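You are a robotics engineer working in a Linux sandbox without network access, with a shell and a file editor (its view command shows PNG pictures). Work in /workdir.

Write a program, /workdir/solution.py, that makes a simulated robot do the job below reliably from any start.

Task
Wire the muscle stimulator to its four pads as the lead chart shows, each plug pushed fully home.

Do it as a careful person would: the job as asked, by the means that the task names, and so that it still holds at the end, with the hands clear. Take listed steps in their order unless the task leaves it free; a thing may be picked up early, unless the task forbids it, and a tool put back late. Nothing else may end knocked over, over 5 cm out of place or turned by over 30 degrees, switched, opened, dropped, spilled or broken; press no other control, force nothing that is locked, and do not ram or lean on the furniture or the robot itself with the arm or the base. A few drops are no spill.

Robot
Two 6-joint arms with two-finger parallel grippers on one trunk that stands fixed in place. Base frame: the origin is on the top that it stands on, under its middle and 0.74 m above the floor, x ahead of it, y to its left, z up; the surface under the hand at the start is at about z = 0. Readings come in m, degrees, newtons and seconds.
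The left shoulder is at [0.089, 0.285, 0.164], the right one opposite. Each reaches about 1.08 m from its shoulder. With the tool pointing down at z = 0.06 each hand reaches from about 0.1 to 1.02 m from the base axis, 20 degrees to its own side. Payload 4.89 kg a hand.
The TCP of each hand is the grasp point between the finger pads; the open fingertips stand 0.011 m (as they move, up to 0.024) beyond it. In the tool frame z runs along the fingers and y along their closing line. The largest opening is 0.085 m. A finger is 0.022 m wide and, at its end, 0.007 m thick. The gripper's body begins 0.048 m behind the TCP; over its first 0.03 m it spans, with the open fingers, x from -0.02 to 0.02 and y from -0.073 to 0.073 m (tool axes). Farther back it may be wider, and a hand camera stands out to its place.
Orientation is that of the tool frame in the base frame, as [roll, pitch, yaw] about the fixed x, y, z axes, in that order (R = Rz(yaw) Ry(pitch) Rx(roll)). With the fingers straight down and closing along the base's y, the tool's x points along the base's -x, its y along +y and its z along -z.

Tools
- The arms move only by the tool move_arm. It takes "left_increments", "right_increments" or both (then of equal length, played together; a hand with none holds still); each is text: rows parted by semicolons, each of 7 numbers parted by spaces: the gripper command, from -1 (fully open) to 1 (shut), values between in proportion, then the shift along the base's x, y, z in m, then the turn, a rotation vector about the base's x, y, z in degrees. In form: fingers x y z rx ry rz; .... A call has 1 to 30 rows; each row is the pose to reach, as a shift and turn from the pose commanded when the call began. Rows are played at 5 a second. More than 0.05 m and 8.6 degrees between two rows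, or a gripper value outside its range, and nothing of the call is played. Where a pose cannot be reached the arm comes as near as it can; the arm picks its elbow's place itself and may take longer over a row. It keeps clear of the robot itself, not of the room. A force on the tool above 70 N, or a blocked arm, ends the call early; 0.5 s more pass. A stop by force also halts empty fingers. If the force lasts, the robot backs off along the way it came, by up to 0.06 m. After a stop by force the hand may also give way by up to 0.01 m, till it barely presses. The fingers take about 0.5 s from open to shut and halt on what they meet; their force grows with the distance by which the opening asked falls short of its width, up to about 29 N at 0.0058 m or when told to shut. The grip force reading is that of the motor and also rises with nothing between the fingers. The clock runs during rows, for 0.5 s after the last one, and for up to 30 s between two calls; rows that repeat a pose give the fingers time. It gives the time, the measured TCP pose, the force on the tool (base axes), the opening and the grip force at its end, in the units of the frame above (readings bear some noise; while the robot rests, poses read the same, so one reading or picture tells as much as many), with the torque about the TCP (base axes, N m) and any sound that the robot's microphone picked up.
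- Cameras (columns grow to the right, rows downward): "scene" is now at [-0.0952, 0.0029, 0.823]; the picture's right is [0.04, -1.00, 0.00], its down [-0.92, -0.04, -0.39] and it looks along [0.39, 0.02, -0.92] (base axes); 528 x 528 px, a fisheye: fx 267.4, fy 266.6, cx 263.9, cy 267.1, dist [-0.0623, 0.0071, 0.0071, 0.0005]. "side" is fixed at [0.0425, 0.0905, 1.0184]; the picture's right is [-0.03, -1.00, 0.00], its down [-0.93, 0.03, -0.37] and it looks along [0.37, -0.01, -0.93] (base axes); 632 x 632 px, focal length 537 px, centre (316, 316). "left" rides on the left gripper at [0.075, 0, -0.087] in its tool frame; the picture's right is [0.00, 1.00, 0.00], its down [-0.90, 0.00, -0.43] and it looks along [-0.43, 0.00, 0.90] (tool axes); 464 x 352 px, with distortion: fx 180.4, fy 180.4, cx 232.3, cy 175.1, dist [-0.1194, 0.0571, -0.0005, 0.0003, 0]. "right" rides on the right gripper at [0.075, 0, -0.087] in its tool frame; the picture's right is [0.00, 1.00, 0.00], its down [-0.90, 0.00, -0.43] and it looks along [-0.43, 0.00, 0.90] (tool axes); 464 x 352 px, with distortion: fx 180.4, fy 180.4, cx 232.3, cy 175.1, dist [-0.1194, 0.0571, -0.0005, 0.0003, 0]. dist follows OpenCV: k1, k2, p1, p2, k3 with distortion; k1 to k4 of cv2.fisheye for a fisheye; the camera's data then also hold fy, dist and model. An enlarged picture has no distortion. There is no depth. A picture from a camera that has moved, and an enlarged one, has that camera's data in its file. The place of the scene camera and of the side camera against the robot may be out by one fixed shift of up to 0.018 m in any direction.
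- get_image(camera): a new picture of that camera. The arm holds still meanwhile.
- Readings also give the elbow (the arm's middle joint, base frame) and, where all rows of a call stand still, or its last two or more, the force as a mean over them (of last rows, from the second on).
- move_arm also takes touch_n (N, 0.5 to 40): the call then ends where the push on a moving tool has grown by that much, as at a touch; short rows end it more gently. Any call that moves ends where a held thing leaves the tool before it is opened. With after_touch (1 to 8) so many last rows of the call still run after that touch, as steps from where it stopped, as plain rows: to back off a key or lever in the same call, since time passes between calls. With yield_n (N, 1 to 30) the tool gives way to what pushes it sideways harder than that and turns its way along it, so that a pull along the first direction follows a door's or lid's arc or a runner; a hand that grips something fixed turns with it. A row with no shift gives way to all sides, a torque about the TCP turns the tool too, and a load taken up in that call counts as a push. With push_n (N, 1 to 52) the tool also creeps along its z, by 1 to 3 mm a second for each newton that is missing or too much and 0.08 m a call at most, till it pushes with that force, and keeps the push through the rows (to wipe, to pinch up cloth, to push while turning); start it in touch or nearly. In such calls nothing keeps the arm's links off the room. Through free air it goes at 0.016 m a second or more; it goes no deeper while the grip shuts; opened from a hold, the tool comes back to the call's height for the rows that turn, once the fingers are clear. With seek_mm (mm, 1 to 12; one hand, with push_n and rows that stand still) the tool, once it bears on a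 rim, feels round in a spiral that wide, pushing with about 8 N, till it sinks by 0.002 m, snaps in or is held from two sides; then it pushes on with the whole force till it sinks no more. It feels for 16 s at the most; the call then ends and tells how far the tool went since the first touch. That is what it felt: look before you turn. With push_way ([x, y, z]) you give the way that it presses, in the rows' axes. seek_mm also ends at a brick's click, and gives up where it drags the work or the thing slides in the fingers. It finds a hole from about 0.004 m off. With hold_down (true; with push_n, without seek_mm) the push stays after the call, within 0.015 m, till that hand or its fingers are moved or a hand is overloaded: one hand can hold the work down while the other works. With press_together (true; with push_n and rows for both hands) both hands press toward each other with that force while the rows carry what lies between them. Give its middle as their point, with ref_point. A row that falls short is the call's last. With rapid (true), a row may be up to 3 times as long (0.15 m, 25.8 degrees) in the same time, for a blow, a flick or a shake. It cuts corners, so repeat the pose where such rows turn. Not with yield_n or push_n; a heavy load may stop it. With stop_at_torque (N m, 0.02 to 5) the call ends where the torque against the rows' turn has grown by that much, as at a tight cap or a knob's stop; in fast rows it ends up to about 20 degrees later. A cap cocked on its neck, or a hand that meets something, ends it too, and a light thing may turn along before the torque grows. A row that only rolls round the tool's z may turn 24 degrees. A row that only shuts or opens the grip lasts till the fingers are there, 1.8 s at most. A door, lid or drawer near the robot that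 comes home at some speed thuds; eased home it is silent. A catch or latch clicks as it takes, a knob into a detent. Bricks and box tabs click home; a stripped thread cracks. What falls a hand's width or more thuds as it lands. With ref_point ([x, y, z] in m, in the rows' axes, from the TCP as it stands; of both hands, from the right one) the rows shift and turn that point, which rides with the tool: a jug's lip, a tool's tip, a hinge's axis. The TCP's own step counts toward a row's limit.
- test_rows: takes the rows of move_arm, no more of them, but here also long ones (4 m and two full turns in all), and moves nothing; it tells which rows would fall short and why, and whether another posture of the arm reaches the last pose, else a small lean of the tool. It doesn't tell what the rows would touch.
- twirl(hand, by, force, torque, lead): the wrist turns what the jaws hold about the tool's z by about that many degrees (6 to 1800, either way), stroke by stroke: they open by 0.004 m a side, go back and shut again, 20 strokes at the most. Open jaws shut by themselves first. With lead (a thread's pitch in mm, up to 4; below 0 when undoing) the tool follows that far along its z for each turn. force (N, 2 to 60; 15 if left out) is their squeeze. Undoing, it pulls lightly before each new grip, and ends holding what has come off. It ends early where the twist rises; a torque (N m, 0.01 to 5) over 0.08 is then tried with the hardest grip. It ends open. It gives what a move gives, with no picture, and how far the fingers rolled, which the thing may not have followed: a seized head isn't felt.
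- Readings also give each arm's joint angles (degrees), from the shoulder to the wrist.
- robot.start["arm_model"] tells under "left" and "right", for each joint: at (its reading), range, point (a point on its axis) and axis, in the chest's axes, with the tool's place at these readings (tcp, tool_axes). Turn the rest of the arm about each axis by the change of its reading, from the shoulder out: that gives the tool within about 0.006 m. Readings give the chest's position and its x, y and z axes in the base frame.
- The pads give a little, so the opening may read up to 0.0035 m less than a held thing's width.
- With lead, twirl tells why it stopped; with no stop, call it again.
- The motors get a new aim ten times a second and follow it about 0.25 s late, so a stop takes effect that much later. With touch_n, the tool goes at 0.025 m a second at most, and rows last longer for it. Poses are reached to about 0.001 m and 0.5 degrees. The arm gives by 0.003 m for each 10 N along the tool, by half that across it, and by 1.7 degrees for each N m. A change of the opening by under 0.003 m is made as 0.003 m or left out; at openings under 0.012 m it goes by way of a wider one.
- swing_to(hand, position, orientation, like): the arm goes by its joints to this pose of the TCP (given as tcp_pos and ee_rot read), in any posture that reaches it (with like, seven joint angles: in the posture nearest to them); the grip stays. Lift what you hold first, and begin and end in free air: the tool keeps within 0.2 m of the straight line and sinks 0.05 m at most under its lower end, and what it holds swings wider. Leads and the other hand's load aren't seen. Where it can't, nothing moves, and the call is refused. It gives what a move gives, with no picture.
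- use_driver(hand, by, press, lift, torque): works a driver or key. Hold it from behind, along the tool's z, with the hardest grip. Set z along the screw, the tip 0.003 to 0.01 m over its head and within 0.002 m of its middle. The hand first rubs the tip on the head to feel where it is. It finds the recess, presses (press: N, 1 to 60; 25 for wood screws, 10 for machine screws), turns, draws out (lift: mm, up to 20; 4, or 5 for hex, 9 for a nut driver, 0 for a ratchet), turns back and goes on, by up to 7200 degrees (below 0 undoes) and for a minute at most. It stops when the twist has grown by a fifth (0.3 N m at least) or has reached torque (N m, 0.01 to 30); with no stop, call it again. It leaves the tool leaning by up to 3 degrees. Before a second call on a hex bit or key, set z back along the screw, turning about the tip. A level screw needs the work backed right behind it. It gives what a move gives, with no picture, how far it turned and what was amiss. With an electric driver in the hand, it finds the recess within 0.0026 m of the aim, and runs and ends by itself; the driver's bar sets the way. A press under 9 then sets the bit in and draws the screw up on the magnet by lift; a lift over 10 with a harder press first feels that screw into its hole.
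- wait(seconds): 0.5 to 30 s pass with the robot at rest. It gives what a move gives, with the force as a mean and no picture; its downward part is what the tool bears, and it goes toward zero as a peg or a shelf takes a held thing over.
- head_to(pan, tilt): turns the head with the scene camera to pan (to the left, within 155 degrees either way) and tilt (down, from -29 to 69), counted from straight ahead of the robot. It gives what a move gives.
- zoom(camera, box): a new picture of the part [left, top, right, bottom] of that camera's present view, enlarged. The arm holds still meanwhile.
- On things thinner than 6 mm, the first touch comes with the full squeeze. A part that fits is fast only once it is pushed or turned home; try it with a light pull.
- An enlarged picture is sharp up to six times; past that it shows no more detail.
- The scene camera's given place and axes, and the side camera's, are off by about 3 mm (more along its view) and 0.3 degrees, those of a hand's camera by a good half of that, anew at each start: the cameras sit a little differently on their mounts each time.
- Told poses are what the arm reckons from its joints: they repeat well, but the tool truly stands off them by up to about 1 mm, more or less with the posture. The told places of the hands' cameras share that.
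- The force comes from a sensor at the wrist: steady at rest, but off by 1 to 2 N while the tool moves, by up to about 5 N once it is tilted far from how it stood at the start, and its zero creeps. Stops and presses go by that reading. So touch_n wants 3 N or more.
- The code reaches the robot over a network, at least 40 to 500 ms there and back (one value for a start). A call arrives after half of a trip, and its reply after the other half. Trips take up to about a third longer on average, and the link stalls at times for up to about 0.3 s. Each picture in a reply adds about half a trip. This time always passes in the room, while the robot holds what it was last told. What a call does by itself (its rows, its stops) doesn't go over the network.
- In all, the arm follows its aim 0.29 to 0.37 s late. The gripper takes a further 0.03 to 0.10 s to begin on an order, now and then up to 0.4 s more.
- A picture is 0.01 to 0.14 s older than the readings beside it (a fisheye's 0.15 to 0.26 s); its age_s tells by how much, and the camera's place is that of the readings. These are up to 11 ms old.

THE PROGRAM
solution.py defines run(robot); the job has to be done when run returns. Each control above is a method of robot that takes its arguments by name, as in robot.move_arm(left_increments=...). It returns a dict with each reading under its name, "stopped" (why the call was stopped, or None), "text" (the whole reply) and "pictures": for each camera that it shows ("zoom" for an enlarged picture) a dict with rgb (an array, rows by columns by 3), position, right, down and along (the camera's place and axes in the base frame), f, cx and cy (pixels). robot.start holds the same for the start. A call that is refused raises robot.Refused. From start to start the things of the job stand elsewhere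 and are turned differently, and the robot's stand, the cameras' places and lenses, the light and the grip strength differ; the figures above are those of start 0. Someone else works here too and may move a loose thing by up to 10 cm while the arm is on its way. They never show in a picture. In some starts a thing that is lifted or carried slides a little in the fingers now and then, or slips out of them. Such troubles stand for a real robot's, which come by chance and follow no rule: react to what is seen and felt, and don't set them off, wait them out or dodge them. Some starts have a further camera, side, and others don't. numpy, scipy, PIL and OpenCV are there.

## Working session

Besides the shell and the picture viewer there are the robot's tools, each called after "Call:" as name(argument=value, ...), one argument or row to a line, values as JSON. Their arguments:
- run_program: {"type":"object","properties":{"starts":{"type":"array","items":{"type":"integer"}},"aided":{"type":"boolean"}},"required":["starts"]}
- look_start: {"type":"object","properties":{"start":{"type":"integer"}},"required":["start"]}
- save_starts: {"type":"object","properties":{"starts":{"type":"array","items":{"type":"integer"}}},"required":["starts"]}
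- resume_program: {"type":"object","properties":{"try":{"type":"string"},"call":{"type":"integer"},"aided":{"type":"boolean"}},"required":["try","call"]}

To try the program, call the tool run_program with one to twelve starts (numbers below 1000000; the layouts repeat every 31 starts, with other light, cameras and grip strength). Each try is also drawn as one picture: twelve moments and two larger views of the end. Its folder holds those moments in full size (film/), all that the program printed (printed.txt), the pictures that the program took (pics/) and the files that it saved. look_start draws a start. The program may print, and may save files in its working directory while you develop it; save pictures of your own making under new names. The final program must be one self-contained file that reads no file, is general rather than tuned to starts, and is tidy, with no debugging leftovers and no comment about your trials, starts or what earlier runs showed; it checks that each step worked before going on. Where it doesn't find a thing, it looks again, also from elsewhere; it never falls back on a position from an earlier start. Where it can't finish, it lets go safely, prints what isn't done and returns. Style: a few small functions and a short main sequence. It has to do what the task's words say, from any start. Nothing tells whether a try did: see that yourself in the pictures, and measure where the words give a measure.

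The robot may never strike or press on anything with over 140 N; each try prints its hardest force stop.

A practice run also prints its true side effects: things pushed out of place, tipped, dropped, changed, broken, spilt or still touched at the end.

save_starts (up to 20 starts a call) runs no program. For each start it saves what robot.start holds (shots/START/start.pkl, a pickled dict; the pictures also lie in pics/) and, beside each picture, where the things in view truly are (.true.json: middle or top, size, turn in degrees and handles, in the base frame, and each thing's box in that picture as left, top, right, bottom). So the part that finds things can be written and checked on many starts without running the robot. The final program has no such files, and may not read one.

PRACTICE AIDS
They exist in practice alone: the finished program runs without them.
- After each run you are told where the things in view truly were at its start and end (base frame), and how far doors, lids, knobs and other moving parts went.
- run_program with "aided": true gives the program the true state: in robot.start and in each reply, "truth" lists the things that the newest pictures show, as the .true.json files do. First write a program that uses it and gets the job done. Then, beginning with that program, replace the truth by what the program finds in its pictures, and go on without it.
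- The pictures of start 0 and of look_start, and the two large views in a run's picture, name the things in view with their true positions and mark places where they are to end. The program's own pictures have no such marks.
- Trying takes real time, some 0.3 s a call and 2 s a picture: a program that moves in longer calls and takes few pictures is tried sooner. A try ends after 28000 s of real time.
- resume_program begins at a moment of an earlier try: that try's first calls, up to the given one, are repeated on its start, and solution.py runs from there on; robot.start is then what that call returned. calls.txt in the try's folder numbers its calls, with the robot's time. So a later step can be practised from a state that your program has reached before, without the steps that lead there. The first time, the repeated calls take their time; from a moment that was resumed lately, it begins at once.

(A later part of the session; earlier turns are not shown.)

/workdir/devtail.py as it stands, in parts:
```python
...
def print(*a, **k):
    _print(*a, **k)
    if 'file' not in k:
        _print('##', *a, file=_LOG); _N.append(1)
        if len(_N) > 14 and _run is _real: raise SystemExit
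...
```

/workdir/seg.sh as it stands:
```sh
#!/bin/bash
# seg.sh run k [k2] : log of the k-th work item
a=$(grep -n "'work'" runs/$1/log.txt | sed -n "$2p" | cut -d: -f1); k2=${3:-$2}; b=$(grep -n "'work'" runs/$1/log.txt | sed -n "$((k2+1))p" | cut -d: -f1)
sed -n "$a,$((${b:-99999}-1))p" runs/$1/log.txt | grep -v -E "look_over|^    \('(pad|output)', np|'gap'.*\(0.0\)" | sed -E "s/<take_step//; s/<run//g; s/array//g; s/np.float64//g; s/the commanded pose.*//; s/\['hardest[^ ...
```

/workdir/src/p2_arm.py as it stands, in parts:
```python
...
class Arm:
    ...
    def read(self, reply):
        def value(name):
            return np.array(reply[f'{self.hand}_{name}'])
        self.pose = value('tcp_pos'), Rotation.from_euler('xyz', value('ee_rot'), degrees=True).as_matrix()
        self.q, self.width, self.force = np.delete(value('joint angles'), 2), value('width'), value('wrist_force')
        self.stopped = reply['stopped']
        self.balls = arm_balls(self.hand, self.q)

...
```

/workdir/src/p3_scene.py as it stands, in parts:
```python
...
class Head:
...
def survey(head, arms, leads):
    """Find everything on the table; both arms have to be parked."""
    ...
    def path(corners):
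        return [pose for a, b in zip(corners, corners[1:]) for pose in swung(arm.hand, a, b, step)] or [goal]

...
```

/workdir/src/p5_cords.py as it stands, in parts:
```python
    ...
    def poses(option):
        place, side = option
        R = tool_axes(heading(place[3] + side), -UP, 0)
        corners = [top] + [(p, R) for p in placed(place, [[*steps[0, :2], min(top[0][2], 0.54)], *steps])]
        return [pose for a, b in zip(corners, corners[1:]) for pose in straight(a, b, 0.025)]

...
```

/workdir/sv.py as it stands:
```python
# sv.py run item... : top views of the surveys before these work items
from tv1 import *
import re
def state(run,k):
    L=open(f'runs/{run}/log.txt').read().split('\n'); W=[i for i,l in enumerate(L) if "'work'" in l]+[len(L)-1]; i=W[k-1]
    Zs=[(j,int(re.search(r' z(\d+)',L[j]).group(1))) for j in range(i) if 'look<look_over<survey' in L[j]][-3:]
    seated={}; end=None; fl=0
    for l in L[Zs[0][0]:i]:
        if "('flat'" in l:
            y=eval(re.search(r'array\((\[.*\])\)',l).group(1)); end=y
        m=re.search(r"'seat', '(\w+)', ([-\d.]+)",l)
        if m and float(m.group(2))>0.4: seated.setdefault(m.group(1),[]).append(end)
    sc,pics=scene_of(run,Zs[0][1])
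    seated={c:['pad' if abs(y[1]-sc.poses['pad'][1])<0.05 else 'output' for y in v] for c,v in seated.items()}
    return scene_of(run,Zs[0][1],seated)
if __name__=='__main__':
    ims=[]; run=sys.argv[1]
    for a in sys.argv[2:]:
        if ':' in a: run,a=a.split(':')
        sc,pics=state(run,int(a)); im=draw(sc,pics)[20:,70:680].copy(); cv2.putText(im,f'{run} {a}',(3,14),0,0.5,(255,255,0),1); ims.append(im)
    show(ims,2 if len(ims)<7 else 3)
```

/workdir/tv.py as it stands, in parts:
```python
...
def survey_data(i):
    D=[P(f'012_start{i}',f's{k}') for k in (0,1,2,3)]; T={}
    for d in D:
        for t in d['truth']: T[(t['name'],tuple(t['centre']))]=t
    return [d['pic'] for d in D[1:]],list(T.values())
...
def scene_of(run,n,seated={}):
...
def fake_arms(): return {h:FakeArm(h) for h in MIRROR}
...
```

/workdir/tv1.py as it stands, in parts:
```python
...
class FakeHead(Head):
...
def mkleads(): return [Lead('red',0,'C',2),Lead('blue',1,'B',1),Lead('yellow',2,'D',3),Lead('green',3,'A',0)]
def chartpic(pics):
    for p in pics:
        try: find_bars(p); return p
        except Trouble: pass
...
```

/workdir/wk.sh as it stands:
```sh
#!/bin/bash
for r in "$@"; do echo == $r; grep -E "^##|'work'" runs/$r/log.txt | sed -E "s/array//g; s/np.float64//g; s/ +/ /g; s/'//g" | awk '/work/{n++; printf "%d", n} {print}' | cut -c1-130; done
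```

View /workdir/start0/pics/000_side.png

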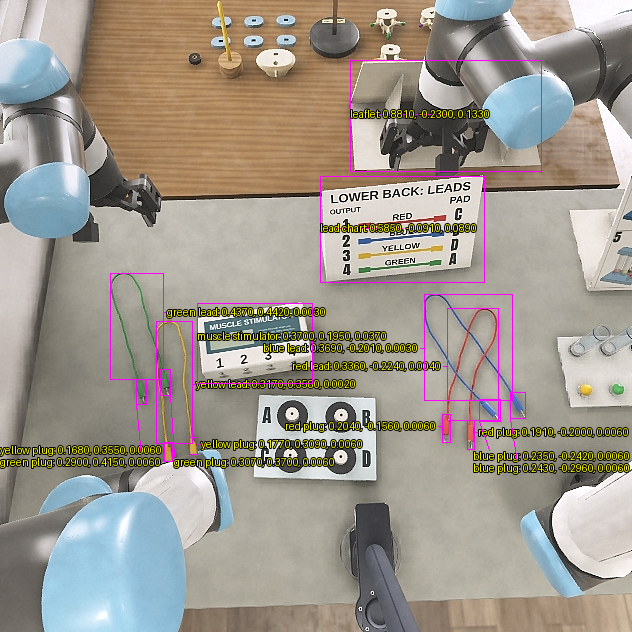

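```bash
cd /workdir && ls runs | tr '\n' ' '; ./wk.sh 030_start3 030_start5 030_start6 030_start14
```

```text
003_start0 004_start0 005_start0 006_start0 007_start0 008_start0 009_start0 010_start0 011_start0 011_start2 011_start6 012_start0 012_start1 012_start10 012_start2 012_start3 012_start4 012_start5 012_start6 012_start7 012_start8 012_start9 013_start0 014_start0 015_start0 015_start7 016_start11 017_start0 018_start1 018_start11 019_start11 020_start11 021_start0 021_start11 022_start11 022_start14 022_start17 022_start2 022_start6 022_start7 023_start10 023_start11 023_start14 023_start2 024_start10 024_start11 024_start14 024_start2 025_start10 026_start10 027_start10 027_start14 027_start19 027_start6 028_start1 028_start14 028_start6 028_start8 029_start6 030_start14 030_start3 030_start5 030_start6 031_start0 031_start6 032_start0 032_start6 033_start14 033_start20 033_start4 033_start9 == 030_start3
1 (work, green, [pad, output], move_lead, ([ 0.3255, 0.385 , 0. , 50. ]), )
2 (work, green, [pad, output], plug_in, ([ 0.3075, 0.328 , 0. , 180. ]), (output, right, -5))
3 (work, green, [pad], plug_in, ([ 0.2565, 0.454 , 0. , 130. ]), (pad, right, 48))
4 (work, red, [pad, output], plug_in, ([ 0.207, -0.194, 0. , 150. ]), (pad, right, 42))
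5 (work, red, [output], plug_in, ([ 0.195 , -0.2285, 0. , 270. ]), (output, left, 7))
6 (work, blue, [pad, output], move_lead, ([ 0.5625, -0.335 , 0. , 0. ]), )
7 (work, blue, [pad, output], plug_in, ([ 0.3345, -0.2135, 0. , 160. ]), (pad, right, 48))
8 (work, blue, [output], plug_in, ([ 0.3795, -0.2315, 0. , 280. ]), (output, right, 7))
9 (work, yellow, [pad, output], move_lead, ([ 0.363 , 0.5305, 0. , 20. ]), )
10 (work, yellow, [pad, output], plug_in, ([ 0.4125, 0.415 , 0. , 180. ]), (output, left, 7))
11 (work, yellow, [pad], plug_in, ([ 0.5385, 0.376 , 0. , 10. ]), (pad, right, 42))
== 030_start5
1 (work, red, [pad, output], slide_back, ([0.318, 0.398, 0. , 3. ]), ((0.03300000000000003),))
2 (work, red, [pad, output], plug_in, ([ 0.285 , 0.0055, 0. , 160. ]), (pad, right, 48))
3 (work, red, [output], plug_in, ([ 0.2625, -0.0425, 0. , 260. ]), (output, left, -5))
## red lead: the left arm did not get there: None
4 (work, red, [output], plug_in, ([ 0.2625, -0.0395, 0. , 280. ]), (output, left, -12))
5 (work, blue, [pad, output], move_lead, ([ 0.4155, -0.1415, 0. , 90. ]), )
6 (work, blue, [pad, output], plug_in, ([ 0.3795, -0.0065, 0. , 170. ]), (pad, left, 48))
7 (work, blue, [output], plug_in, ([ 0.396 , -0.1055, 0. , 350. ]), (output, left, -12))
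8 (work, yellow, [pad, output], plug_in, ([ 0.1665, 0.6895, 0. , 170. ]), (output, left, 7))
9 (work, yellow, [pad], move_lead, ([ 0.246, 0.583, 0. , 150. ]), )
10 (work, yellow, [pad], plug_in, ([ 0.252, 0.592, 0. , 200. ]), (pad, left, 48))
11 (work, green, [pad, output], move_lead, ([ 0.5655, 0.586 , 0. , 30. ]), )
12 (work, green, [pad, output], plug_in, ([ 0.303 , 0.6505, 0. , 180. ]), (output, left, 7))
13 (work, green, [pad], plug_in, ([ 0.261, 0.583, 0. , 160. ]), (pad, left, 36))
## green lead: the pad board is not where it was
14 (work, green, [pad], plug_in, ([ 0.261, 0.583, 0. , 180. ]), (pad, left, 48))
15 (work, red, [], tug_cord, ([ 0.168 , 0.4945, 0. , 30. ]), ((0, -35), ([0.0576, 0.0397, 0.015 ])))
## red lead: there is no room for the hand
16 (work, red, [], tug_cord, ([ 0.198, 0.496, 0. , 170. ]), ((0, 35), ([0.0253, 0.0653, 0.015 ])))
17 (work, red, [], tug_cord, ([ 0.2055, 0.3655, 0. , 170. ]), ((20, 20), ([ 0.0344, -0.0609, 0.015 ])))
## red lead: the red lead is not where it was
18 (work, red, [], tug_cord, ([ 0.1995, 0.505 , 0. , 170. ]), ((0, 35), ([0.0224, 0.0663, 0.015 ])))
19 (work, red, [], tug_cord, ([ 0.1695, 0.367 , 0. , 170. ]), ((0, 35), ([ 0.063 , -0.0305, 0.015 ])))
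## red lead: the red lead is not where it was
20 (work, red, [], tug_cord, ([ 0.219 , 0.3415, 0. , 130. ]), ((0, 20), ([ 0.0282, -0.0641, 0.015 ])))
## red lead: the red lead is not where it was
21 (work, red, [], tug_cord, ([ 0.246 , 0.2935, 0. , 100. ]), ((0, 20), ([ 0.0579, -0.0394, 0.015 ])))
## red lead: the red lead is not where it was
22 (work, red, [], tug_cord, ([ 0.1695, 0.367 , 0. , 170. ]), ((0, 35), ([ 0.063 , -0.0305, 0.015 ])))
## red lead: the red lead is not where it was
23 (work, red, [], tug_cord, ([ 0.219 , 0.3415, 0. , 130. ]), ((0, 20), ([ 0.0282, -0.0641, 0.015 ])))
## red lead: the red lead is not where it was
24 (work, red, [], tug_cord, ([0.186 , 0.5125, 0. , 0. ]), ((20, -35), ([0.0564, 0.0414, 0.015 ])))
25 (work, red, [], tug_cord, ([ 0.2415, 0.295 , 0. , 100. ]), ((0, 0), ([ 0.0577, -0.0397, 0.015 ])))
## red lead: the red lead is not where it was
26 (work, red, [], tug_cord, ([ 0.1845, 0.517 , 0. , 20. ]), ((0, -35), ([0.0552, 0.043 , 0.015 ])))
27 (work, red, [], tug_cord, ([ 0.2175, 0.5125, 0. , 140. ]), ((0, 35), ([0.0235, 0.066 , 0.015 ])))
## red lead: there is no room for the hand
28 (work, red, [], tug_cord, ([ 0.195 , 0.3595, 0. , 150. ]), ((0, 35), ([ 0.0305, -0.063 , 0.015 ])))
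## red lead: the red lead is not where it was
29 (work, red, [], tug_cord, ([ 0.168 , 0.4945, 0. , 80. ]), ((-20, -35), ([0.0186, 0.0675, 0.015 ])))
## red lead: there is no room for the hand
30 (work, red, [], tug_cord, ([ 0.189, 0.523, 0. , 10. ]), ((0, -35), ([0.0547, 0.0437, 0.015 ])))
31 (work, red, [], tug_cord, ([ 0.21 , 0.5425, 0. , 140. ]), ((20, 35), ([0.0542, 0.0443, 0.015 ])))
## red lead: something lies in the way of the fingers
32 (work, red, [], tug_cord, ([ 0.2055, 0.5425, 0. , 150. ]), ((20, 35), ([0.0535, 0.0451, 0.015 ])))
33 (work, red, [], tug_cord, ([0.1875, 0.5425, 0. , 0. ]), ((0, -35), ([0.0505, 0.0485, 0.015 ])))
## red lead: the red lead is not where it was
== 030_start6
1 (work, green, [pad, output], slide_back, ([ 0.294, 0.49 , 0. , -3. ]), ((0.03300000000000003),))
2 (work, green, [pad, output], move_lead, ([0.4035, 0.6685, 0. , 0. ]), )
3 (work, green, [pad, output], plug_in, ([ 0.3345, 0.0115, 0. , 190. ]), (pad, right, 48))
4 (work, green, [output], move_lead, ([ 0.3615, 0.2725, 0. , 90. ]), )
5 (work, green, [output], plug_in, ([ 0.453, 0.094, 0. , 210. ]), (output, right, -20))
6 (work, red, [pad, output], plug_in, ([ 0.1065, 0.1285, 0. , 150. ]), (pad, left, 48))
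7 (work, red, [output], plug_in, ([ 0.0765, 0.0865, 0. , 210. ]), (output, left, 16))
8 (work, blue, [pad, output], plug_in, ([ 0.165, 0.01 , 0. , 180. ]), (pad, left, 48))
9 (work, blue, [output], plug_in, ([ 0.177 , -0.0485, 0. , 230. ]), (output, left, 7))
10 (work, yellow, [pad, output], plug_in, ([ 0.3135, 0.8365, 0. , 190. ]), (output, left, -12))
## yellow lead: the left arm did not get there: None
11 (work, yellow, [pad, output], move_lead, ([ 0.297 , 0.7495, 0. , 100. ]), )
## yellow lead: the right arm did not get there: None
12 (work, yellow, [pad, output], move_lead, ([ 0.33 , 0.6925, 0. , 140. ]), )
13 (work, yellow, [pad, output], plug_in, ([ 0.3255, 0.751 , 0. , 190. ]), (output, left, -20))
## yellow lead: the yellow plug is not where it should be
14 (work, yellow, [pad, output], plug_in, ([ 0.327 , 0.7495, 0. , 200. ]), (output, left, -12))
## yellow lead: the yellow plug is not where it should be
15 (work, yellow, [pad, output], plug_in, ([0.5655, 0.7 , 0. , 0. ]), (output, left, -12))
16 (work, yellow, [pad, output], push_again, ([0.273 , 0.4719, 0.036 ]), )
## yellow lead: the yellow plug is not in the fingers
17 (work, yellow, [pad, output], push_again, ([0.273 , 0.4719, 0.036 ]), )
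## yellow lead: the yellow plug is not in the fingers
18 (work, yellow, [pad, output], plug_in, ([ 0.3315, 0.721 , 0. , 160. ]), (output, left, -20))
## yellow lead: the yellow plug is not where it should be
19 (work, yellow, [pad, output], plug_in, ([ 0.3315, 0.7195, 0. , 160. ]), (output, left, -20))
## yellow lead: the yellow plug is not where it should be
20 (work, yellow, [pad, output], move_lead, ([ 0.3735, 0.679 , 0. , 100. ]), )
21 (work, yellow, [pad, output], plug_in, ([ 0.36 , 0.6985, 0. , 150. ]), (output, left, -12))
22 (work, yellow, [pad], plug_in, ([ 0.426, 0.73 , 0. , 80. ]), (pad, left, 42))
== 030_start14
1 (work, green, [pad, output], slide_back, ([0.332, 0.442, 0. , 3. ]), ((0.01811943300038296),))
2 (work, green, [pad, output], move_lead, ([ 0.2385, 0.475 , 0. , 150. ]), )
3 (work, green, [pad, output], plug_in, ([ 0.5985, 0.727 , 0. , 80. ]), (output, left, 16))
4 (work, green, [pad], move_lead, ([ 0.4635, 0.511 , 0. , 100. ]), )
5 (work, green, [pad], plug_in, ([ 0.2685, 0.043 , 0. , 160. ]), (pad, left, 48))
6 (work, red, [pad, output], move_lead, ([ 0.159 , 0.1795, 0. , 90. ]), )
7 (work, red, [pad, output], plug_in, ([ 0.1245, 0.0115, 0. , 200. ]), (pad, right, 48))
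## red lead: the red plug does not enter its hole
8 (work, red, [pad, output], plug_in, ([ 0.1395, -0.047 , 0. , 250. ]), (pad, right, 42))
9 (work, red, [output], plug_in, ([ 0.0645, 0.0655, 0. , 310. ]), (output, left, 7))
## red lead: something lies in the way of the fingers
10 (work, red, [output], plug_in, ([ 0.0645, 0.0655, 0. , 310. ]), (output, left, 7))
## red lead: something lies in the way of the fingers
11 (work, yellow, [pad, output], move_lead, ([ 0.1965, 0.6625, 0. , 150. ]), )
12 (work, yellow, [pad, output], plug_in, ([ 0.2625, 0.667 , 0. , 190. ]), (output, left, -12))
## yellow lead: the right hand does not bear on the stimulator
13 (work, yellow, [pad, output], plug_in, ([ 0.306, 0.646, 0. , 340. ]), (output, left, -20))
14 (work, yellow, [pad], move_lead, ([ 0.195 , 0.3775, 0. , 130. ]), )
15 (work, yellow, [pad], move_lead, ([ 0.384 , 0.6355, 0. , 60. ]), )
16 (work, yellow, [pad], move_lead, ([ 0.285 , 0.6535, 0. , 40. ]), )
17 (work, yellow, [pad], plug_in, ([ 0.198, 0.601, 0. , 190. ]), (pad, left, 48))
18 (work, blue, [pad, output], plug_in, ([ 0.267 , -0.0665, 0. , 200. ]), (pad, right, 48))
19 (work, blue, [output], plug_in, ([ 0.258, -0.008, 0. , 240. ]), (output, left, -12))
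20 (work, red, [output], move_lead, ([ 0.0585, 0.1585, 0. , 60. ]), )
21 (work, red, [output], plug_in, ([ 0.1995, 0.049 , 0. , 50. ]), (output, left, -5))
## red lead: something lies in the way of the fingers
22 (work, red, [output], plug_in, ([ 0.1965, 0.049 , 0. , 60. ]), (output, left, -5))
## red lead: the red plug is not in the fingers
## the pad board or the stimulator is not in view
## the pad board or the stimulator is not in view
## the pad board or the stimulator is not in view
## the pad board or the stimulator is not in view
## the pad board or the stimulator is not in view
## the pad board or the stimulator is not in view
## Not done: the red lead into output 1
```

```bash
cd /workdir && ./wk.sh 033_start14 033_start20 033_start4 033_start9
```

```text
== 033_start14
1 (work, green, [pad, output], move_lead, ([ 0.2175, 0.55 , 0. , 140. ]), )
2 (work, green, [pad, output], slide_back, ([0.332, 0.44 , 0. , 3. ]), ((0.018224104912868837),))
3 (work, green, [pad, output], plug_in, ([ 0.3345, 0.73 , 0. , 170. ]), (output, left, 7))
4 (work, green, [pad, output], push_again, ([0.2945, 0.3712, 0.036 ]), )
5 (work, green, [pad, output], push_again, ([0.2945, 0.3712, 0.036 ]), )
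6 (work, green, [pad, output], push_again, ([0.2945, 0.3712, 0.036 ]), )
7 (work, red, [pad, output], move_lead, ([ 0.15 , 0.145, 0. , 40. ]), )
8 (work, red, [pad, output], plug_in, ([ 0.1755, -0.0125, 0. , 190. ]), (pad, right, 48))
9 (work, red, [output], move_lead, ([ 0.3105, 0.088 , 0. , 10. ]), )
## red lead: something lies in the way of the fingers
## red lead: there is no free place for it
10 (work, yellow, [pad, output], move_lead, ([ 0.1935, 0.664 , 0. , 150. ]), )
## red lead: there is no free place for it
11 (work, yellow, [pad, output], plug_in, ([ 0.237, 0.664, 0. , 190. ]), (output, left, -12))
## yellow lead: something lies in the way of the fingers
## red lead: there is no free place for it
12 (work, yellow, [pad, output], plug_in, ([ 0.2745, 0.6505, 0. , 150. ]), (output, left, -20))
## yellow lead: a cord lies across its plug
## red lead: there is no free place for it
13 (work, blue, [pad, output], plug_in, ([ 0.267 , -0.0665, 0. , 200. ]), (pad, right, 48))
14 (work, red, [output], move_lead, ([0.279 , 0.0835, 0. , 0. ]), )
## red lead: something lies in the way of the fingers
## red lead: there is no free place for it
15 (work, blue, [output], plug_in, ([ 0.2565, -0.017 , 0. , 220. ]), (output, left, -20))
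16 (work, red, [output], move_lead, ([ 0.219 , 0.0655, 0. , 210. ]), )
## red lead: something lies in the way of the fingers
17 (work, blue, [output], push_again, ([0.2939, 0.4591, 0.036 ]), )
## red lead: there is no free place for it
18 (work, green, [pad, output], push_again, ([0.2985, 0.3712, 0.036 ]), )
## green lead: there is no room to hold the stimulator
19 (work, red, [output], move_lead, ([ 0.2505, 0.0805, 0. , 20. ]), )
## red lead: something lies in the way of the fingers
## red lead: there is no free place for it
20 (work, green, [pad, output], move_lead, ([0.372, 0.592, 0. , 0. ]), )
## green lead: something lies in the way of the fingers
== 033_start20
1 (work, red, [pad, output], slide_back, ([0.286, 0.446, 0. , 6. ]), ((0.028264640978537144),))
2 (work, red, [pad, output], move_lead, ([ 0.129, 0.136, 0. , 170. ]), )
3 (work, red, [pad, output], move_lead, ([ 0.4215, -0.014 , 0. , 60. ]), )
4 (work, red, [pad, output], move_lead, ([ 0.6165, -0.0935, 0. , 90. ]), )
5 (work, red, [pad, output], plug_in, ([ 0.3585, -0.074 , 0. , 180. ]), (pad, right, 48))
## red lead: there is no free place for it
6 (work, blue, [pad, output], move_lead, ([ 0.384 , -0.0185, 0. , 20. ]), )
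7 (work, red, [output], plug_in, ([ 0.357 , -0.0605, 0. , 300. ]), (output, left, -20))
## red lead: there is no room for the hand
8 (work, red, [output], plug_in, ([ 0.357 , -0.0605, 0. , 300. ]), (output, left, -20))
## red lead: there is no room for the hand
## red lead: there is no free place for it
9 (work, blue, [pad, output], plug_in, ([ 0.219 , 0.0085, 0. , 180. ]), (pad, right, 48))
10 (work, red, [output], move_lead, ([ 0.318, 0.007, 0. , 90. ]), )
## red lead: there is no free place for it
## blue lead: there is no free place for it
11 (work, green, [pad, output], move_lead, ([ 0.513, 0.682, 0. , 160. ]), )
## red lead: there is no free place for it
## blue lead: there is no free place for it
12 (work, green, [pad, output], plug_in, ([ 0.297, -0.086, 0. , 170. ]), (pad, right, 48))
## red lead: there is no free place for it
13 (work, green, [output], plug_in, ([ 0.2565, -0.0215, 0. , 250. ]), (output, right, -5))
## red lead: there is no free place for it
## blue lead: there is no free place for it
14 (work, yellow, [pad, output], move_lead, ([ 0.3 , 0.697, 0. , 30. ]), )
## red lead: there is no free place for it
## blue lead: there is no free place for it
15 (work, yellow, [pad, output], plug_in, ([ 0.327 , -0.0425, 0. , 190. ]), (pad, left, 48))
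## red lead: there is no free place for it
## blue lead: its output is out of reach
== 033_start4
1 (work, green, [pad, output], move_lead, ([ 0.234, 0.463, 0. , 160. ]), )
2 (work, green, [pad, output], plug_in, ([ 0.459, 0.601, 0. , 140. ]), (output, left, 7))
3 (work, green, [pad], plug_in, ([ 0.5325, 0.589 , 0. , 130. ]), (pad, left, 48))
4 (work, green, [pad], move_lead, ([ 0.279 , 0.2785, 0. , 90. ]), )
## green lead: something lies in the way of the fingers
## green lead: there is no free place for it
5 (work, red, [pad, output], plug_in, ([ 0.3105, 0.1105, 0. , 190. ]), (pad, right, 36))
6 (work, red, [output], plug_in, ([ 0.2985, 0.0655, 0. , 310. ]), (output, right, 7))
7 (work, green, [pad], move_lead, ([ 0.246, 0.208, 0. , 100. ]), )
## green lead: something lies in the way of the fingers
## green lead: there is no free place for it
8 (work, blue, [pad, output], plug_in, ([ 0.126 , 0.0055, 0. , 180. ]), (pad, left, 48))
9 (work, green, [pad], move_lead, ([ 0.279 , 0.2815, 0. , 90. ]), )
## green lead: something lies in the way of the fingers
10 (work, blue, [output], plug_in, ([ 0.1245, -0.0545, 0. , 220. ]), (output, right, 7))
11 (work, yellow, [pad, output], move_lead, ([ 0.345, 0.628, 0. , 160. ]), )
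12 (work, yellow, [pad, output], plug_in, ([ 0.2415, 0.061 , 0. , 200. ]), (pad, right, 42))
13 (work, yellow, [output], plug_in, ([ 0.219 , -0.0185, 0. , 230. ]), (output, right, 7))
14 (work, green, [pad], move_lead, ([ 0.264 , 0.2485, 0. , 40. ]), )
## green lead: the right arm did not get there: stopped in row 20 (right hand): the force on the tool passed its limit at 100 N (t
## the pad board or the stimulator is not in view
## the pad board or the stimulator is not in view
## the pad board or the stimulator is not in view
## the pad board or the stimulator is not in view
## the pad board or the stimulator is not in view
## the pad board or the stimulator is not in view
## Not done: the green lead into pad A
== 033_start9
1 (work, green, [pad, output], move_lead, ([0.2145, 0.2995, 0. , 0. ]), )
## green lead: there is no room for the hand
2 (work, green, [pad, output], move_lead, ([ 0.1785, 0.295 , 0. , 190. ]), )
3 (work, green, [pad, output], plug_in, ([ 0.528 , 0.3235, 0. , 240. ]), (output, right, -5))
4 (work, green, [pad], plug_in, ([ 0.5415, 0.2365, 0. , 270. ]), (pad, left, 36))
## the pad board or the stimulator is not in view
## the pad board or the stimulator is not in view
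## the pad board or the stimulator is not in view
## the pad board or the stimulator is not in view
## the pad board or the stimulator is not in view
## the pad board or the stimulator is not in view
## Not done: the red lead into pad C, the red lead into output 1, the blue lead into pad B, the blue lead into output 2, the yello
```

```bash
cd /workdir && W=150 ./seg.sh 033_start4 5 6 | head -120; grep -n "real" runs/033_start4/log.txt | awk '{print $1,$2,$3,$NF}' | sed -n '60,100p'
```

```text
 ('work', 'red', ['pad', 'output'], 'plug_in', ([ 0.3105, 0.1105, 0. , 190. ]), ('pad', 'right', 36))
135 t289 travel<pick_plug<plug_in r [0.3601 0.1299 0.1336] [179, -35, -166] F [2.4, 1.0, 0.1] w 0.0258 0.1 
136 t290 travel<pick_plug<plug_in r [0.3752 0.1223 0.0984] [180, -36, -170] F [1.9, 0.7, 0.9] w 0.0258 0.2 
137 z046 look<sight<pick_plug right real 351
138 t292 come_down<pick_plug<plug_in r [0.3281 0.1142 0.0453] [-180, -36, -164] F [2.3, 0.7, 0.4] w 0.0258 0.1 
139 t294 come_down<pick_plug<plug_in r [0.3212 0.1118 0.0259] [-180, -36, -164] F [2.5, 0.5, 0.6] w 0.0258 0.0 
140 z047 look<pick_plug<plug_in right real 354
 ('plug', 1.0, ([-0.6764, -0.8103, -2.9952, -0.02 , -0.5317, -0.0541]))
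 ('hold', ([-0.0033, 0. , 0.0258]), ([0.8331, 0. , 0.5531]))
141 t295 grip<take<pick_plug r [0.3212 0.1118 0.0258] [-180, -36, -164] F [2.5, 0.4, 0.7] w 0.0119 42.3 
142 t297 pick_plug<plug_in r [0.3209 0.1118 0.1062] [-180, -36, -164] F [2.3, 0.6, -0.1] w 0.0119 41.9 
143 z048 look<check_hold<pick_plug right real 358
 ('plug', 0.72, ([ 0.1515, -1.6298, 0.0353, 0.0179, -0.2439, 0.0306]))
 ('aside', 1.63, 1.73, 0.2)
144 t301 travel<carry<plug_in r [0.1433 0.2214 0.1886] [180, 28, -90] F [0.0, 1.4, -2.7] w 0.0119 41.3 
145 z049 look<carry<plug_in right real 365
 ('flat', (0.91), ([ 0.1782, 0.2235, -0.0028, -3.6991, -0.2934, -0.0752]))
146 t303 take_aim<plug_in r [0.1459 0.2477 0.1048] [180, 56, -90] F [-0.9, 3.1, -3.8] w 0.0119 41.8 
147 z050 look<take_aim<plug_in right real 370
 ('flat', (0.85), ([ 0.1775, 0.2246, -0.0015, -4.1414, 0.1119, -0.2365]))
148 z051 look<check_hold<plug_in right real 370
 ('plug', 0.74, ([ 0.8031, 0.6147, -0.0431, 0.0153, -0.275 , -0.0901]))
 ('aside', 1.12, 1.22, 0.8)
149 t305 plug_in r [0.1451 0.2486 0.072 ] [180, 56, -90] F [-0.4, 3.2, -3.5] w 0.0119 42.0 
150 z052 look<cord_in_gap<shed_cords right real 373
 ('gap', 'yellow', (4.9))
151 t306 find_hole<plug_in r [0.1446 0.2486 0.0696] [180, 56, -90] F [-0.7, 3.2, -3.2] w 0.0119 41.9 
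152 t309 find_hole<plug_in r [0.1455 0.2481 0.0624] [180, 56, -90] F [-0.6, 2.7, -2.1] w 0.0119 41.7 row 10 (right hand): TOUCH; the
 ('peck', (0, 0), 4.6, (([-0.0026, 0.0012, 0.0264]), ([0.8331, 0. , 0.5531])))
153 t313 push_home<plug_in r [0.1453 0.2485 0.052 ] [-180, 57, -90] F [-0.2, 3.5, -2.1] w 0.0119 41.6 ['heard: snap'] row 12 (right hand): TOUCH; the
 ('pushed', 14.8, ([ 0.7682, -0.2639, -0.0052]))
154 t314 grip<let_go<push_home r [0.1453 0.2486 0.052 ] [-180, 56, -90] F [-0.6, 3.1, -3.7] w 0.0265 0.1 
155 t316 let_go<push_home<plug_in r [0.1451 0.2149 0.1331] [-180, 56, -90] F [-0.2, 2.6, -4.4] w 0.0265 0.1 
156 t321 travel<park<withdraw r [0.1469 0.1405 0.5121] [174, 22, -110] F [-0.4, 1.5, -1.9] w 0.0265 0.0 
157 t324 travel<park<withdraw r [-0.0404 -0.2133 0.6717] [-180, -1, -100] F [0.7, 0.2, 0.2] w 0.0265 0.0 
161 z056 look<check_seats<survey scene real 398
 ('flat', (0.85), ([ 0.1776, 0.2228, 0.0014, -3.8814, -0.2785, 0.0614]))
 ('seat', 'red', 0.69, -0.7, 0.69)
162 z057 look<check_seats<survey scene real 399
 ('flat', (1.0), ([ 0.3662, 0.4131, 0.0005, 10.1642, -0.309 , -0.067 ]))
 ('seat', 'green', 0.54, -1.7, 0.54)
 ('work', 'red', ['output'], 'plug_in', ([ 0.2985, 0.0655, 0. , 310. ]), ('output', 'right', 7))
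163 t333 travel<pick_plug<plug_in r [0.2671 0.0985 0.1735] [-179, -7, -55] F [-0.2, -0.8, 0.5] w 0.0265 0.1 
164 t334 travel<pick_plug<plug_in r [0.286 0.0805 0.1145] [180, -7, -50] F [-0.3, -0.6, 0.3] w 0.0265 0.1 
165 z058 look<sight<pick_plug right real 406
166 t336 come_down<pick_plug<plug_in r [0.2914 0.0716 0.0473] [180, -7, -50] F [-0.2, -0.9, 0.3] w 0.0265 0.0 
167 t338 come_down<pick_plug<plug_in r [0.292 0.0703 0.0249] [180, -7, -50] F [-0.5, -0.9, -0.2] w 0.0265 0.2 
168 z059 look<pick_plug<plug_in right real 409
 ('plug', 1.0, ([-0.964 , -0.0716, -3.6764, -0.951 , -1.6192, -0.019 ]))
 ('hold', ([0.0049, 0. , 0.0234]), ([0.9956, 0. , 0.0939]))
169 t340 grip<take<pick_plug r [0.2921 0.0703 0.025 ] [180, -7, -50] F [0.1, -0.7, 0.7] w 0.0116 42.2 
170 t341 pick_plug<plug_in r [0.2921 0.0705 0.1049] [180, -7, -50] F [-0.3, -0.9, -0.4] w 0.0116 41.8 
171 z060 look<check_hold<pick_plug right real 414
 ('plug', 0.7, ([ 0.4743, -1.2549, -0.023 , 0.0142, -0.1379, -0.0191]))
 ('aside', 1.25, 1.25, 0.5)
172 t346 travel<carry<plug_in r [0.2695 0.3843 0.2524] [-145, -4, 6] F [-0.2, 1.8, -2.2] w 0.0116 41.6 
173 t348 travel<carry<plug_in r [0.3248 0.4158 0.1809] [-145, -4, 6] F [0.0, 2.0, -2.4] w 0.0116 42.0 
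174 z061 look<carry<plug_in right real 428
 ('flat', (1.0), ([ 0.369 , 0.4133, -0.0033, 10.2977, -0.3382, -0.082 ]))
175 t350 take_aim<plug_in r [0.2951 0.4502 0.1157] [-130, -4, 6] F [0.0, 2.8, -3.4] w 0.0116 41.5 
176 z062 look<take_aim<plug_in right real 433
 ('flat', (1.0), ([ 0.3683, 0.4146, -0.0036, 10.2376, -0.2703, -0.3032]))
177 z063 look<check_hold<plug_in right real 434
 ('plug', 0.7, ([ 0.5032, -0.1764, -0.1734, -0.002 , -0.1463, -0.0738]))
 ('aside', 1.43, 1.43, 0.5)
178 t352 plug_in r [0.2576 0.4453 0.0476] [-130, -4, 6] F [-0.3, 2.8, -2.9] w 0.0116 41.7 
179 t353 find_hole<plug_in r [0.2664 0.4463 0.047 ] [-130, -3, 6] F [0.2, 2.7, -3.8] w 0.0116 42.1 
180 t355 find_hole<plug_in r [0.2706 0.4471 0.0478] [-130, -4, 6] F [-0.1, 2.7, -1.8] w 0.0116 42.0 row 8 (right hand): TOUCH; the 
 ('peck', (0, 0), 1.0, (([0.0059, 0.0014, 0.0235]), ([0.9956, 0. , 0.0939])))
181 t356 find_hole<plug_in r [0.2646 0.4463 0.0472] [-130, -3, 6] F [-0.2, 2.9, -3.9] w 0.0116 41.8 
182 t357 find_hole<plug_in r [0.2666 0.4485 0.0461] [-130, -3, 6] F [-0.6, 2.7, -3.3] w 0.0116 41.6 
183 t359 find_hole<plug_in r [0.269 0.4488 0.0461] [-130, -3, 6] F [-1.5, 2.9, -2.9] w 0.0116 42.2 row 7 (right hand): TOUCH; the 
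 ('peck', (0, 1.6), -0.3, (([0.0059, 0.0014, 0.0235]), ([0.9956, 0. , 0.0939])))
184 t360 find_hole<plug_in r [0.2643 0.4471 0.0465] [-130, -3, 6] F [-0.1, 2.7, -3.5] w 0.0116 42.1 
185 t361 find_hole<plug_in r [0.2675 0.4448 0.0486] [-130, -3, 6] F [-0.3, 3.2, -3.4] w 0.0116 41.5 
186 t364 find_hole<plug_in r [0.2734 0.4472 0.0483] [-130, -3, 6] F [-2.7, 6.1, -3.7] w 0.0116 41.6 row 10 (right hand): TOUCH; the
 ('peck', (0, -1.6), 3.6, (([0.0059, 0.0014, 0.0235]), ([0.9956, 0. , 0.0939])))
187 t369 travel<brace<push_home l [0.4304 0.3986 0.2413] [-171, -9, 90] F [0.2, 0.1, -0.5] w 0.0119 0.0 oF [-3.4, 5.4, -3.4] 
188 t370 travel<brace<push_home l [0.3986 0.4812 0.1705] [-167, -7, 89] F [0.7, 0.7, -0.2] w 0.0119 0.1 oF [-3.4, 5.2, -3.3] 
189 t372 brace<push_home<plug_in l [0.3852 0.4893 0.1133] [-167, -7, 89] F [0.6, -0.1, 0.0] w 0.0119 0.1 oF [-3.3, 5.2, -3.2] 
190 t376 bear_down<push_home<plug_in l [0.3883 0.4898 0.0972] [-166, -7, 89] F [-0.2, 0.2, 36.7] w 0.0122 2.1 oF [-3.3, 5.7, -4.2] 
191 t378 push_home<plug_in r [0.279 0.4482 0.0483] [-130, -3, 6] F [-1.9, 6.8, -4.6] w 0.0116 41.9 oF [0.1, 0.2, 36.3] row 11 (right hand): TOUCH; the
 ('pushed', 9.3, ([-4.6972, -0.275 , -0.8508]))
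192 t380 grip<push_home<plug_in r [0.279 0.4482 0.0487] [-130, -3, 6] F [-1.1, 2.7, -3.2] w 0.0163 0.0 oF [0.2, 0.6, 36.4] 
193 t381 grip<push_home<plug_in r [0.2789 0.4482 0.0484] [-130, -4, 6] F [-1.4, 3.0, -1.8] w 0.0119 41.9 oF [0.0, 0.7, 36.4] 
194 t383 bear_down<push_home<plug_in l [0.3883 0.4898 0.0972] [-167, -7, 89] F [0.5, 0.5, 35.5] w 0.0122 2.7 
195 t386 push_home<plug_in r [0.2839 0.4489 0.0487] [-130, -3, 7] F [-20.0, -0.7, -1.4] w 0.0119 41.7 oF [0.8, 0.7, 35.3] ['heard: snap'] 
196 t387 push_home<plug_in r [0.2838 0.449 0.0487] [-130, -3, 7] F [0.2, 7.4, -3.2] w 0.0119 42.0 oF [0.4, 0.6, 35.4] 
 ('pushed', 14.0, ([-0.0302, -0.4168, -0.9777]))
197 t389 grip<let_go<push_home r [0.2838 0.4489 0.049 ] [-130, -3, 7] F [-0.4, 2.7, -2.9] w 0.0255 0.1 oF [0.7, 0.7, 35.5] 
198 t390 let_go<push_home<plug_in r [0.2861 0.4168 0.1351] [-130, -3, 6] F [-0.3, 3.2, -3.5] w 0.0255 0.0 oF [0.9, 0.7, 35.3] 
199 t392 ease_off<withdraw l [0.3849 0.4888 0.1095] [-167, -7, 89] F [0.2, 0.3, -0.2] w 0.0105 0.1 row 3 (left hand): the held thing left the tool; 
200 t393 ease_off<withdraw l [0.3987 0.4809 0.1675] [-167, -7, 89] F [0.4, 0.2, -0.6] w 0.0105 0.1 
201 t398 travel<park<withdraw l [-0.0115 0.1917 0.657 ] [179, 0, 99] F [0.0, 0.0, 0.0] w 0.0105 0.1 
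202 t399 travel<park<withdraw l [-0.0394 0.214 0.672 ] [180, 0, 100] F [0.3, 0.2, -0.4] w 0.0105 0.0 
203 t404 travel<park<withdraw r [0.1417 0.1137 0.5873] [-177, 18, -76] F [-0.1, 1.1, -1.3] w 0.0255 0.1 
204 t407 travel<park<withdraw r [-0.04 -0.215 0.672] [180, -1, -100] F [0.4, -0.3, -0.3] w 0.0255 0.1 
208 z067 look<check_seats<survey scene real 576
 ('flat', (0.84), ([ 0.1776, 0.2228, 0.0014, -3.8829, -0.278 , 0.0582]))
 ('seat', 'red', 0.7, 0.0, 0.7)
209 z068 look<check_seats<survey scene real 578
 ('flat', (1.0), ([ 0.3663, 0.4132, 0.0004, 10.1799, -0.2837, -0.07 ]))
 ('seat', 'red', 0.86, -0.7, 0.86)
 ('seat', 'green', 0.53, -1.0, 0.53)
 ('pinch', 'left', ([ 0.246, 0.208, 0. , 100. ]), (-20, 20), ([0.2417, 0.2997]), None)
 ('landing', (([ 0.34, 0.11, 0. , 90. ]), 135), (0.09181092414915769))
269:171 z060 look<check_hold<pick_plug 414
274:174 z061 look<carry<plug_in 428
278:176 z062 look<take_aim<plug_in 433
280:177 z063 look<check_hold<plug_in 434
315:205 z064 look<look_over<survey 570
316:206 z065 look<look_over<survey 572
317:207 z066 look<look_over<survey 573
320:208 z067 look<check_seats<survey 576
323:209 z068 look<check_seats<survey 578
331:211 z069 look<sight<pinch 609
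338:217 z070 look<look_over<survey 635
339:218 z071 look<look_over<survey 636
340:219 z072 look<look_over<survey 637
343:220 z073 look<check_seats<survey 640
346:221 z074 look<check_seats<survey 641
355:224 z075 look<sight<pick_plug 700
358:227 z076 look<pick_plug<plug_in 707
363:230 z077 look<check_hold<pick_plug 714
368:233 z078 look<carry<plug_in 731
372:235 z079 look<take_aim<plug_in 736
374:236 z080 look<check_hold<plug_in 737
378:238 z081 look<cord_in_gap<shed_cords 741
395:248 z082 look<look_over<survey 787
396:249 z083 look<look_over<survey 788
397:250 z084 look<look_over<survey 789
400:251 z085 look<check_seats<survey 792
404:252 z086 look<check_seats<survey 793
412:254 z087 look<sight<pinch 825
419:260 z088 look<look_over<survey 847
420:261 z089 look<look_over<survey 848
421:262 z090 look<look_over<survey 849
424:263 z091 look<check_seats<survey 852
428:264 z092 look<check_seats<survey 853
434:266 z093 look<sight<pick_plug 868
437:269 z094 look<pick_plug<plug_in 879
442:272 z095 look<check_hold<pick_plug 889
447:275 z096 look<carry<plug_in 918
451:277 z097 look<take_aim<plug_in 925
453:278 z098 look<check_hold<plug_in 926
474:295 z099 look<look_over<survey 1005
475:296 z100 look<look_over<survey 1005
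```

```bash
cd /workdir && cat > /tmp/lay.py <<'E'
import sys; sys.path.insert(0,'/workdir')
from tv1 import *
import pickle
out={}
for i in range(11):
    pics,T=survey_data(i); sc=survey(FakeHead(pics,chartpic(pics)),fake_arms(),mkleads()); out[i]=sc
for i,run in ((11,'024_start11'),(14,'033_start14'),(17,'022_start17'),(19,'027_start19'),(20,'033_start20')):
    import re
    L=open(f'runs/{run}/log.txt').read().split('\n')
    n=[int(re.search(r' z(\d+)',l).group(1)) for l in L if 'look<look_over<survey' in l][0]
    try: out[i]=scene_of(run,n)[0]
    except Exception as e: print(i,e)
for i,sc in out.items():
    print(i,sc.poses['pad'][[0,1,3]].round(3).tolist(),sc.poses['output'][[0,1,3]].round(3).tolist(),round(sc.wall,3),len(sc.clutter))
pickle.dump({i:dict(eye=sc.eye,poses=sc.poses,wall=sc.wall,clutter=sc.clutter,marks=sc.marks,cords=sc.cords,plugs=sc.plugs) for i,sc in out.items()},open('lay.pkl','wb'))
E
time python /tmp/lay.py; ls shots
```

```text
0 [0.2, 0.092, -3.0] [0.378, 0.202, 6.0] 0.645 1963
1 [0.33, 0.164, 6.0] [0.37, 0.424, 9.0] 0.838 4976
2 [0.3, 0.256, 6.0] [0.356, 0.498, -3.0] 0.937 6632
3 [0.184, 0.06, 18.0] [0.392, 0.2, -6.0] 0.637 1556
4 [0.182, 0.224, -3.0] [0.372, 0.418, 9.0] 0.834 4507
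5 [0.232, 0.16, 6.0] [0.312, 0.4, 3.0] 0.832 5442
6 [0.254, 0.256, 3.0] [0.302, 0.492, -3.0] 0.93 7009
7 [0.228, 0.152, -3.0] [0.338, 0.396, 0.0] 0.843 3916
8 [0.348, 0.16, 0.0] [0.392, 0.41, 3.0] 0.84 4265
9 [0.266, -0.03, -6.0] [0.356, 0.224, 6.0] 0.639 1830
10 [0.21, -0.012, 0.0] [0.378, 0.194, -6.0] 0.639 1954
11 [0.26, 0.156, -3.0] [0.336, 0.396, 0.0] 0.831 4764
14 [0.272, 0.198, 3.0] [0.334, 0.442, 3.0] 0.879 6324
17 [0.3, 0.21, 3.0] [0.398, 0.466, 21.0] 0.894 4656
19 [0.23, 0.102, -9.0] [0.306, 0.352, 0.0] 0.775 4468
20 [0.254, 0.21, 0.0] [0.286, 0.446, 6.0] 0.882 6696
0
1
10
11
12
13
14
15
16
17
18
19
2
20
3
4
5
6
7
8
9
real	0m23.755s
user	0m23.525s
sys	0m0.468s
```

```bash
cd /workdir && python sv.py 033_start14 9 11 033_start20:6 11 033_start4:4 030_start14:9
```

```text
(no output)
```

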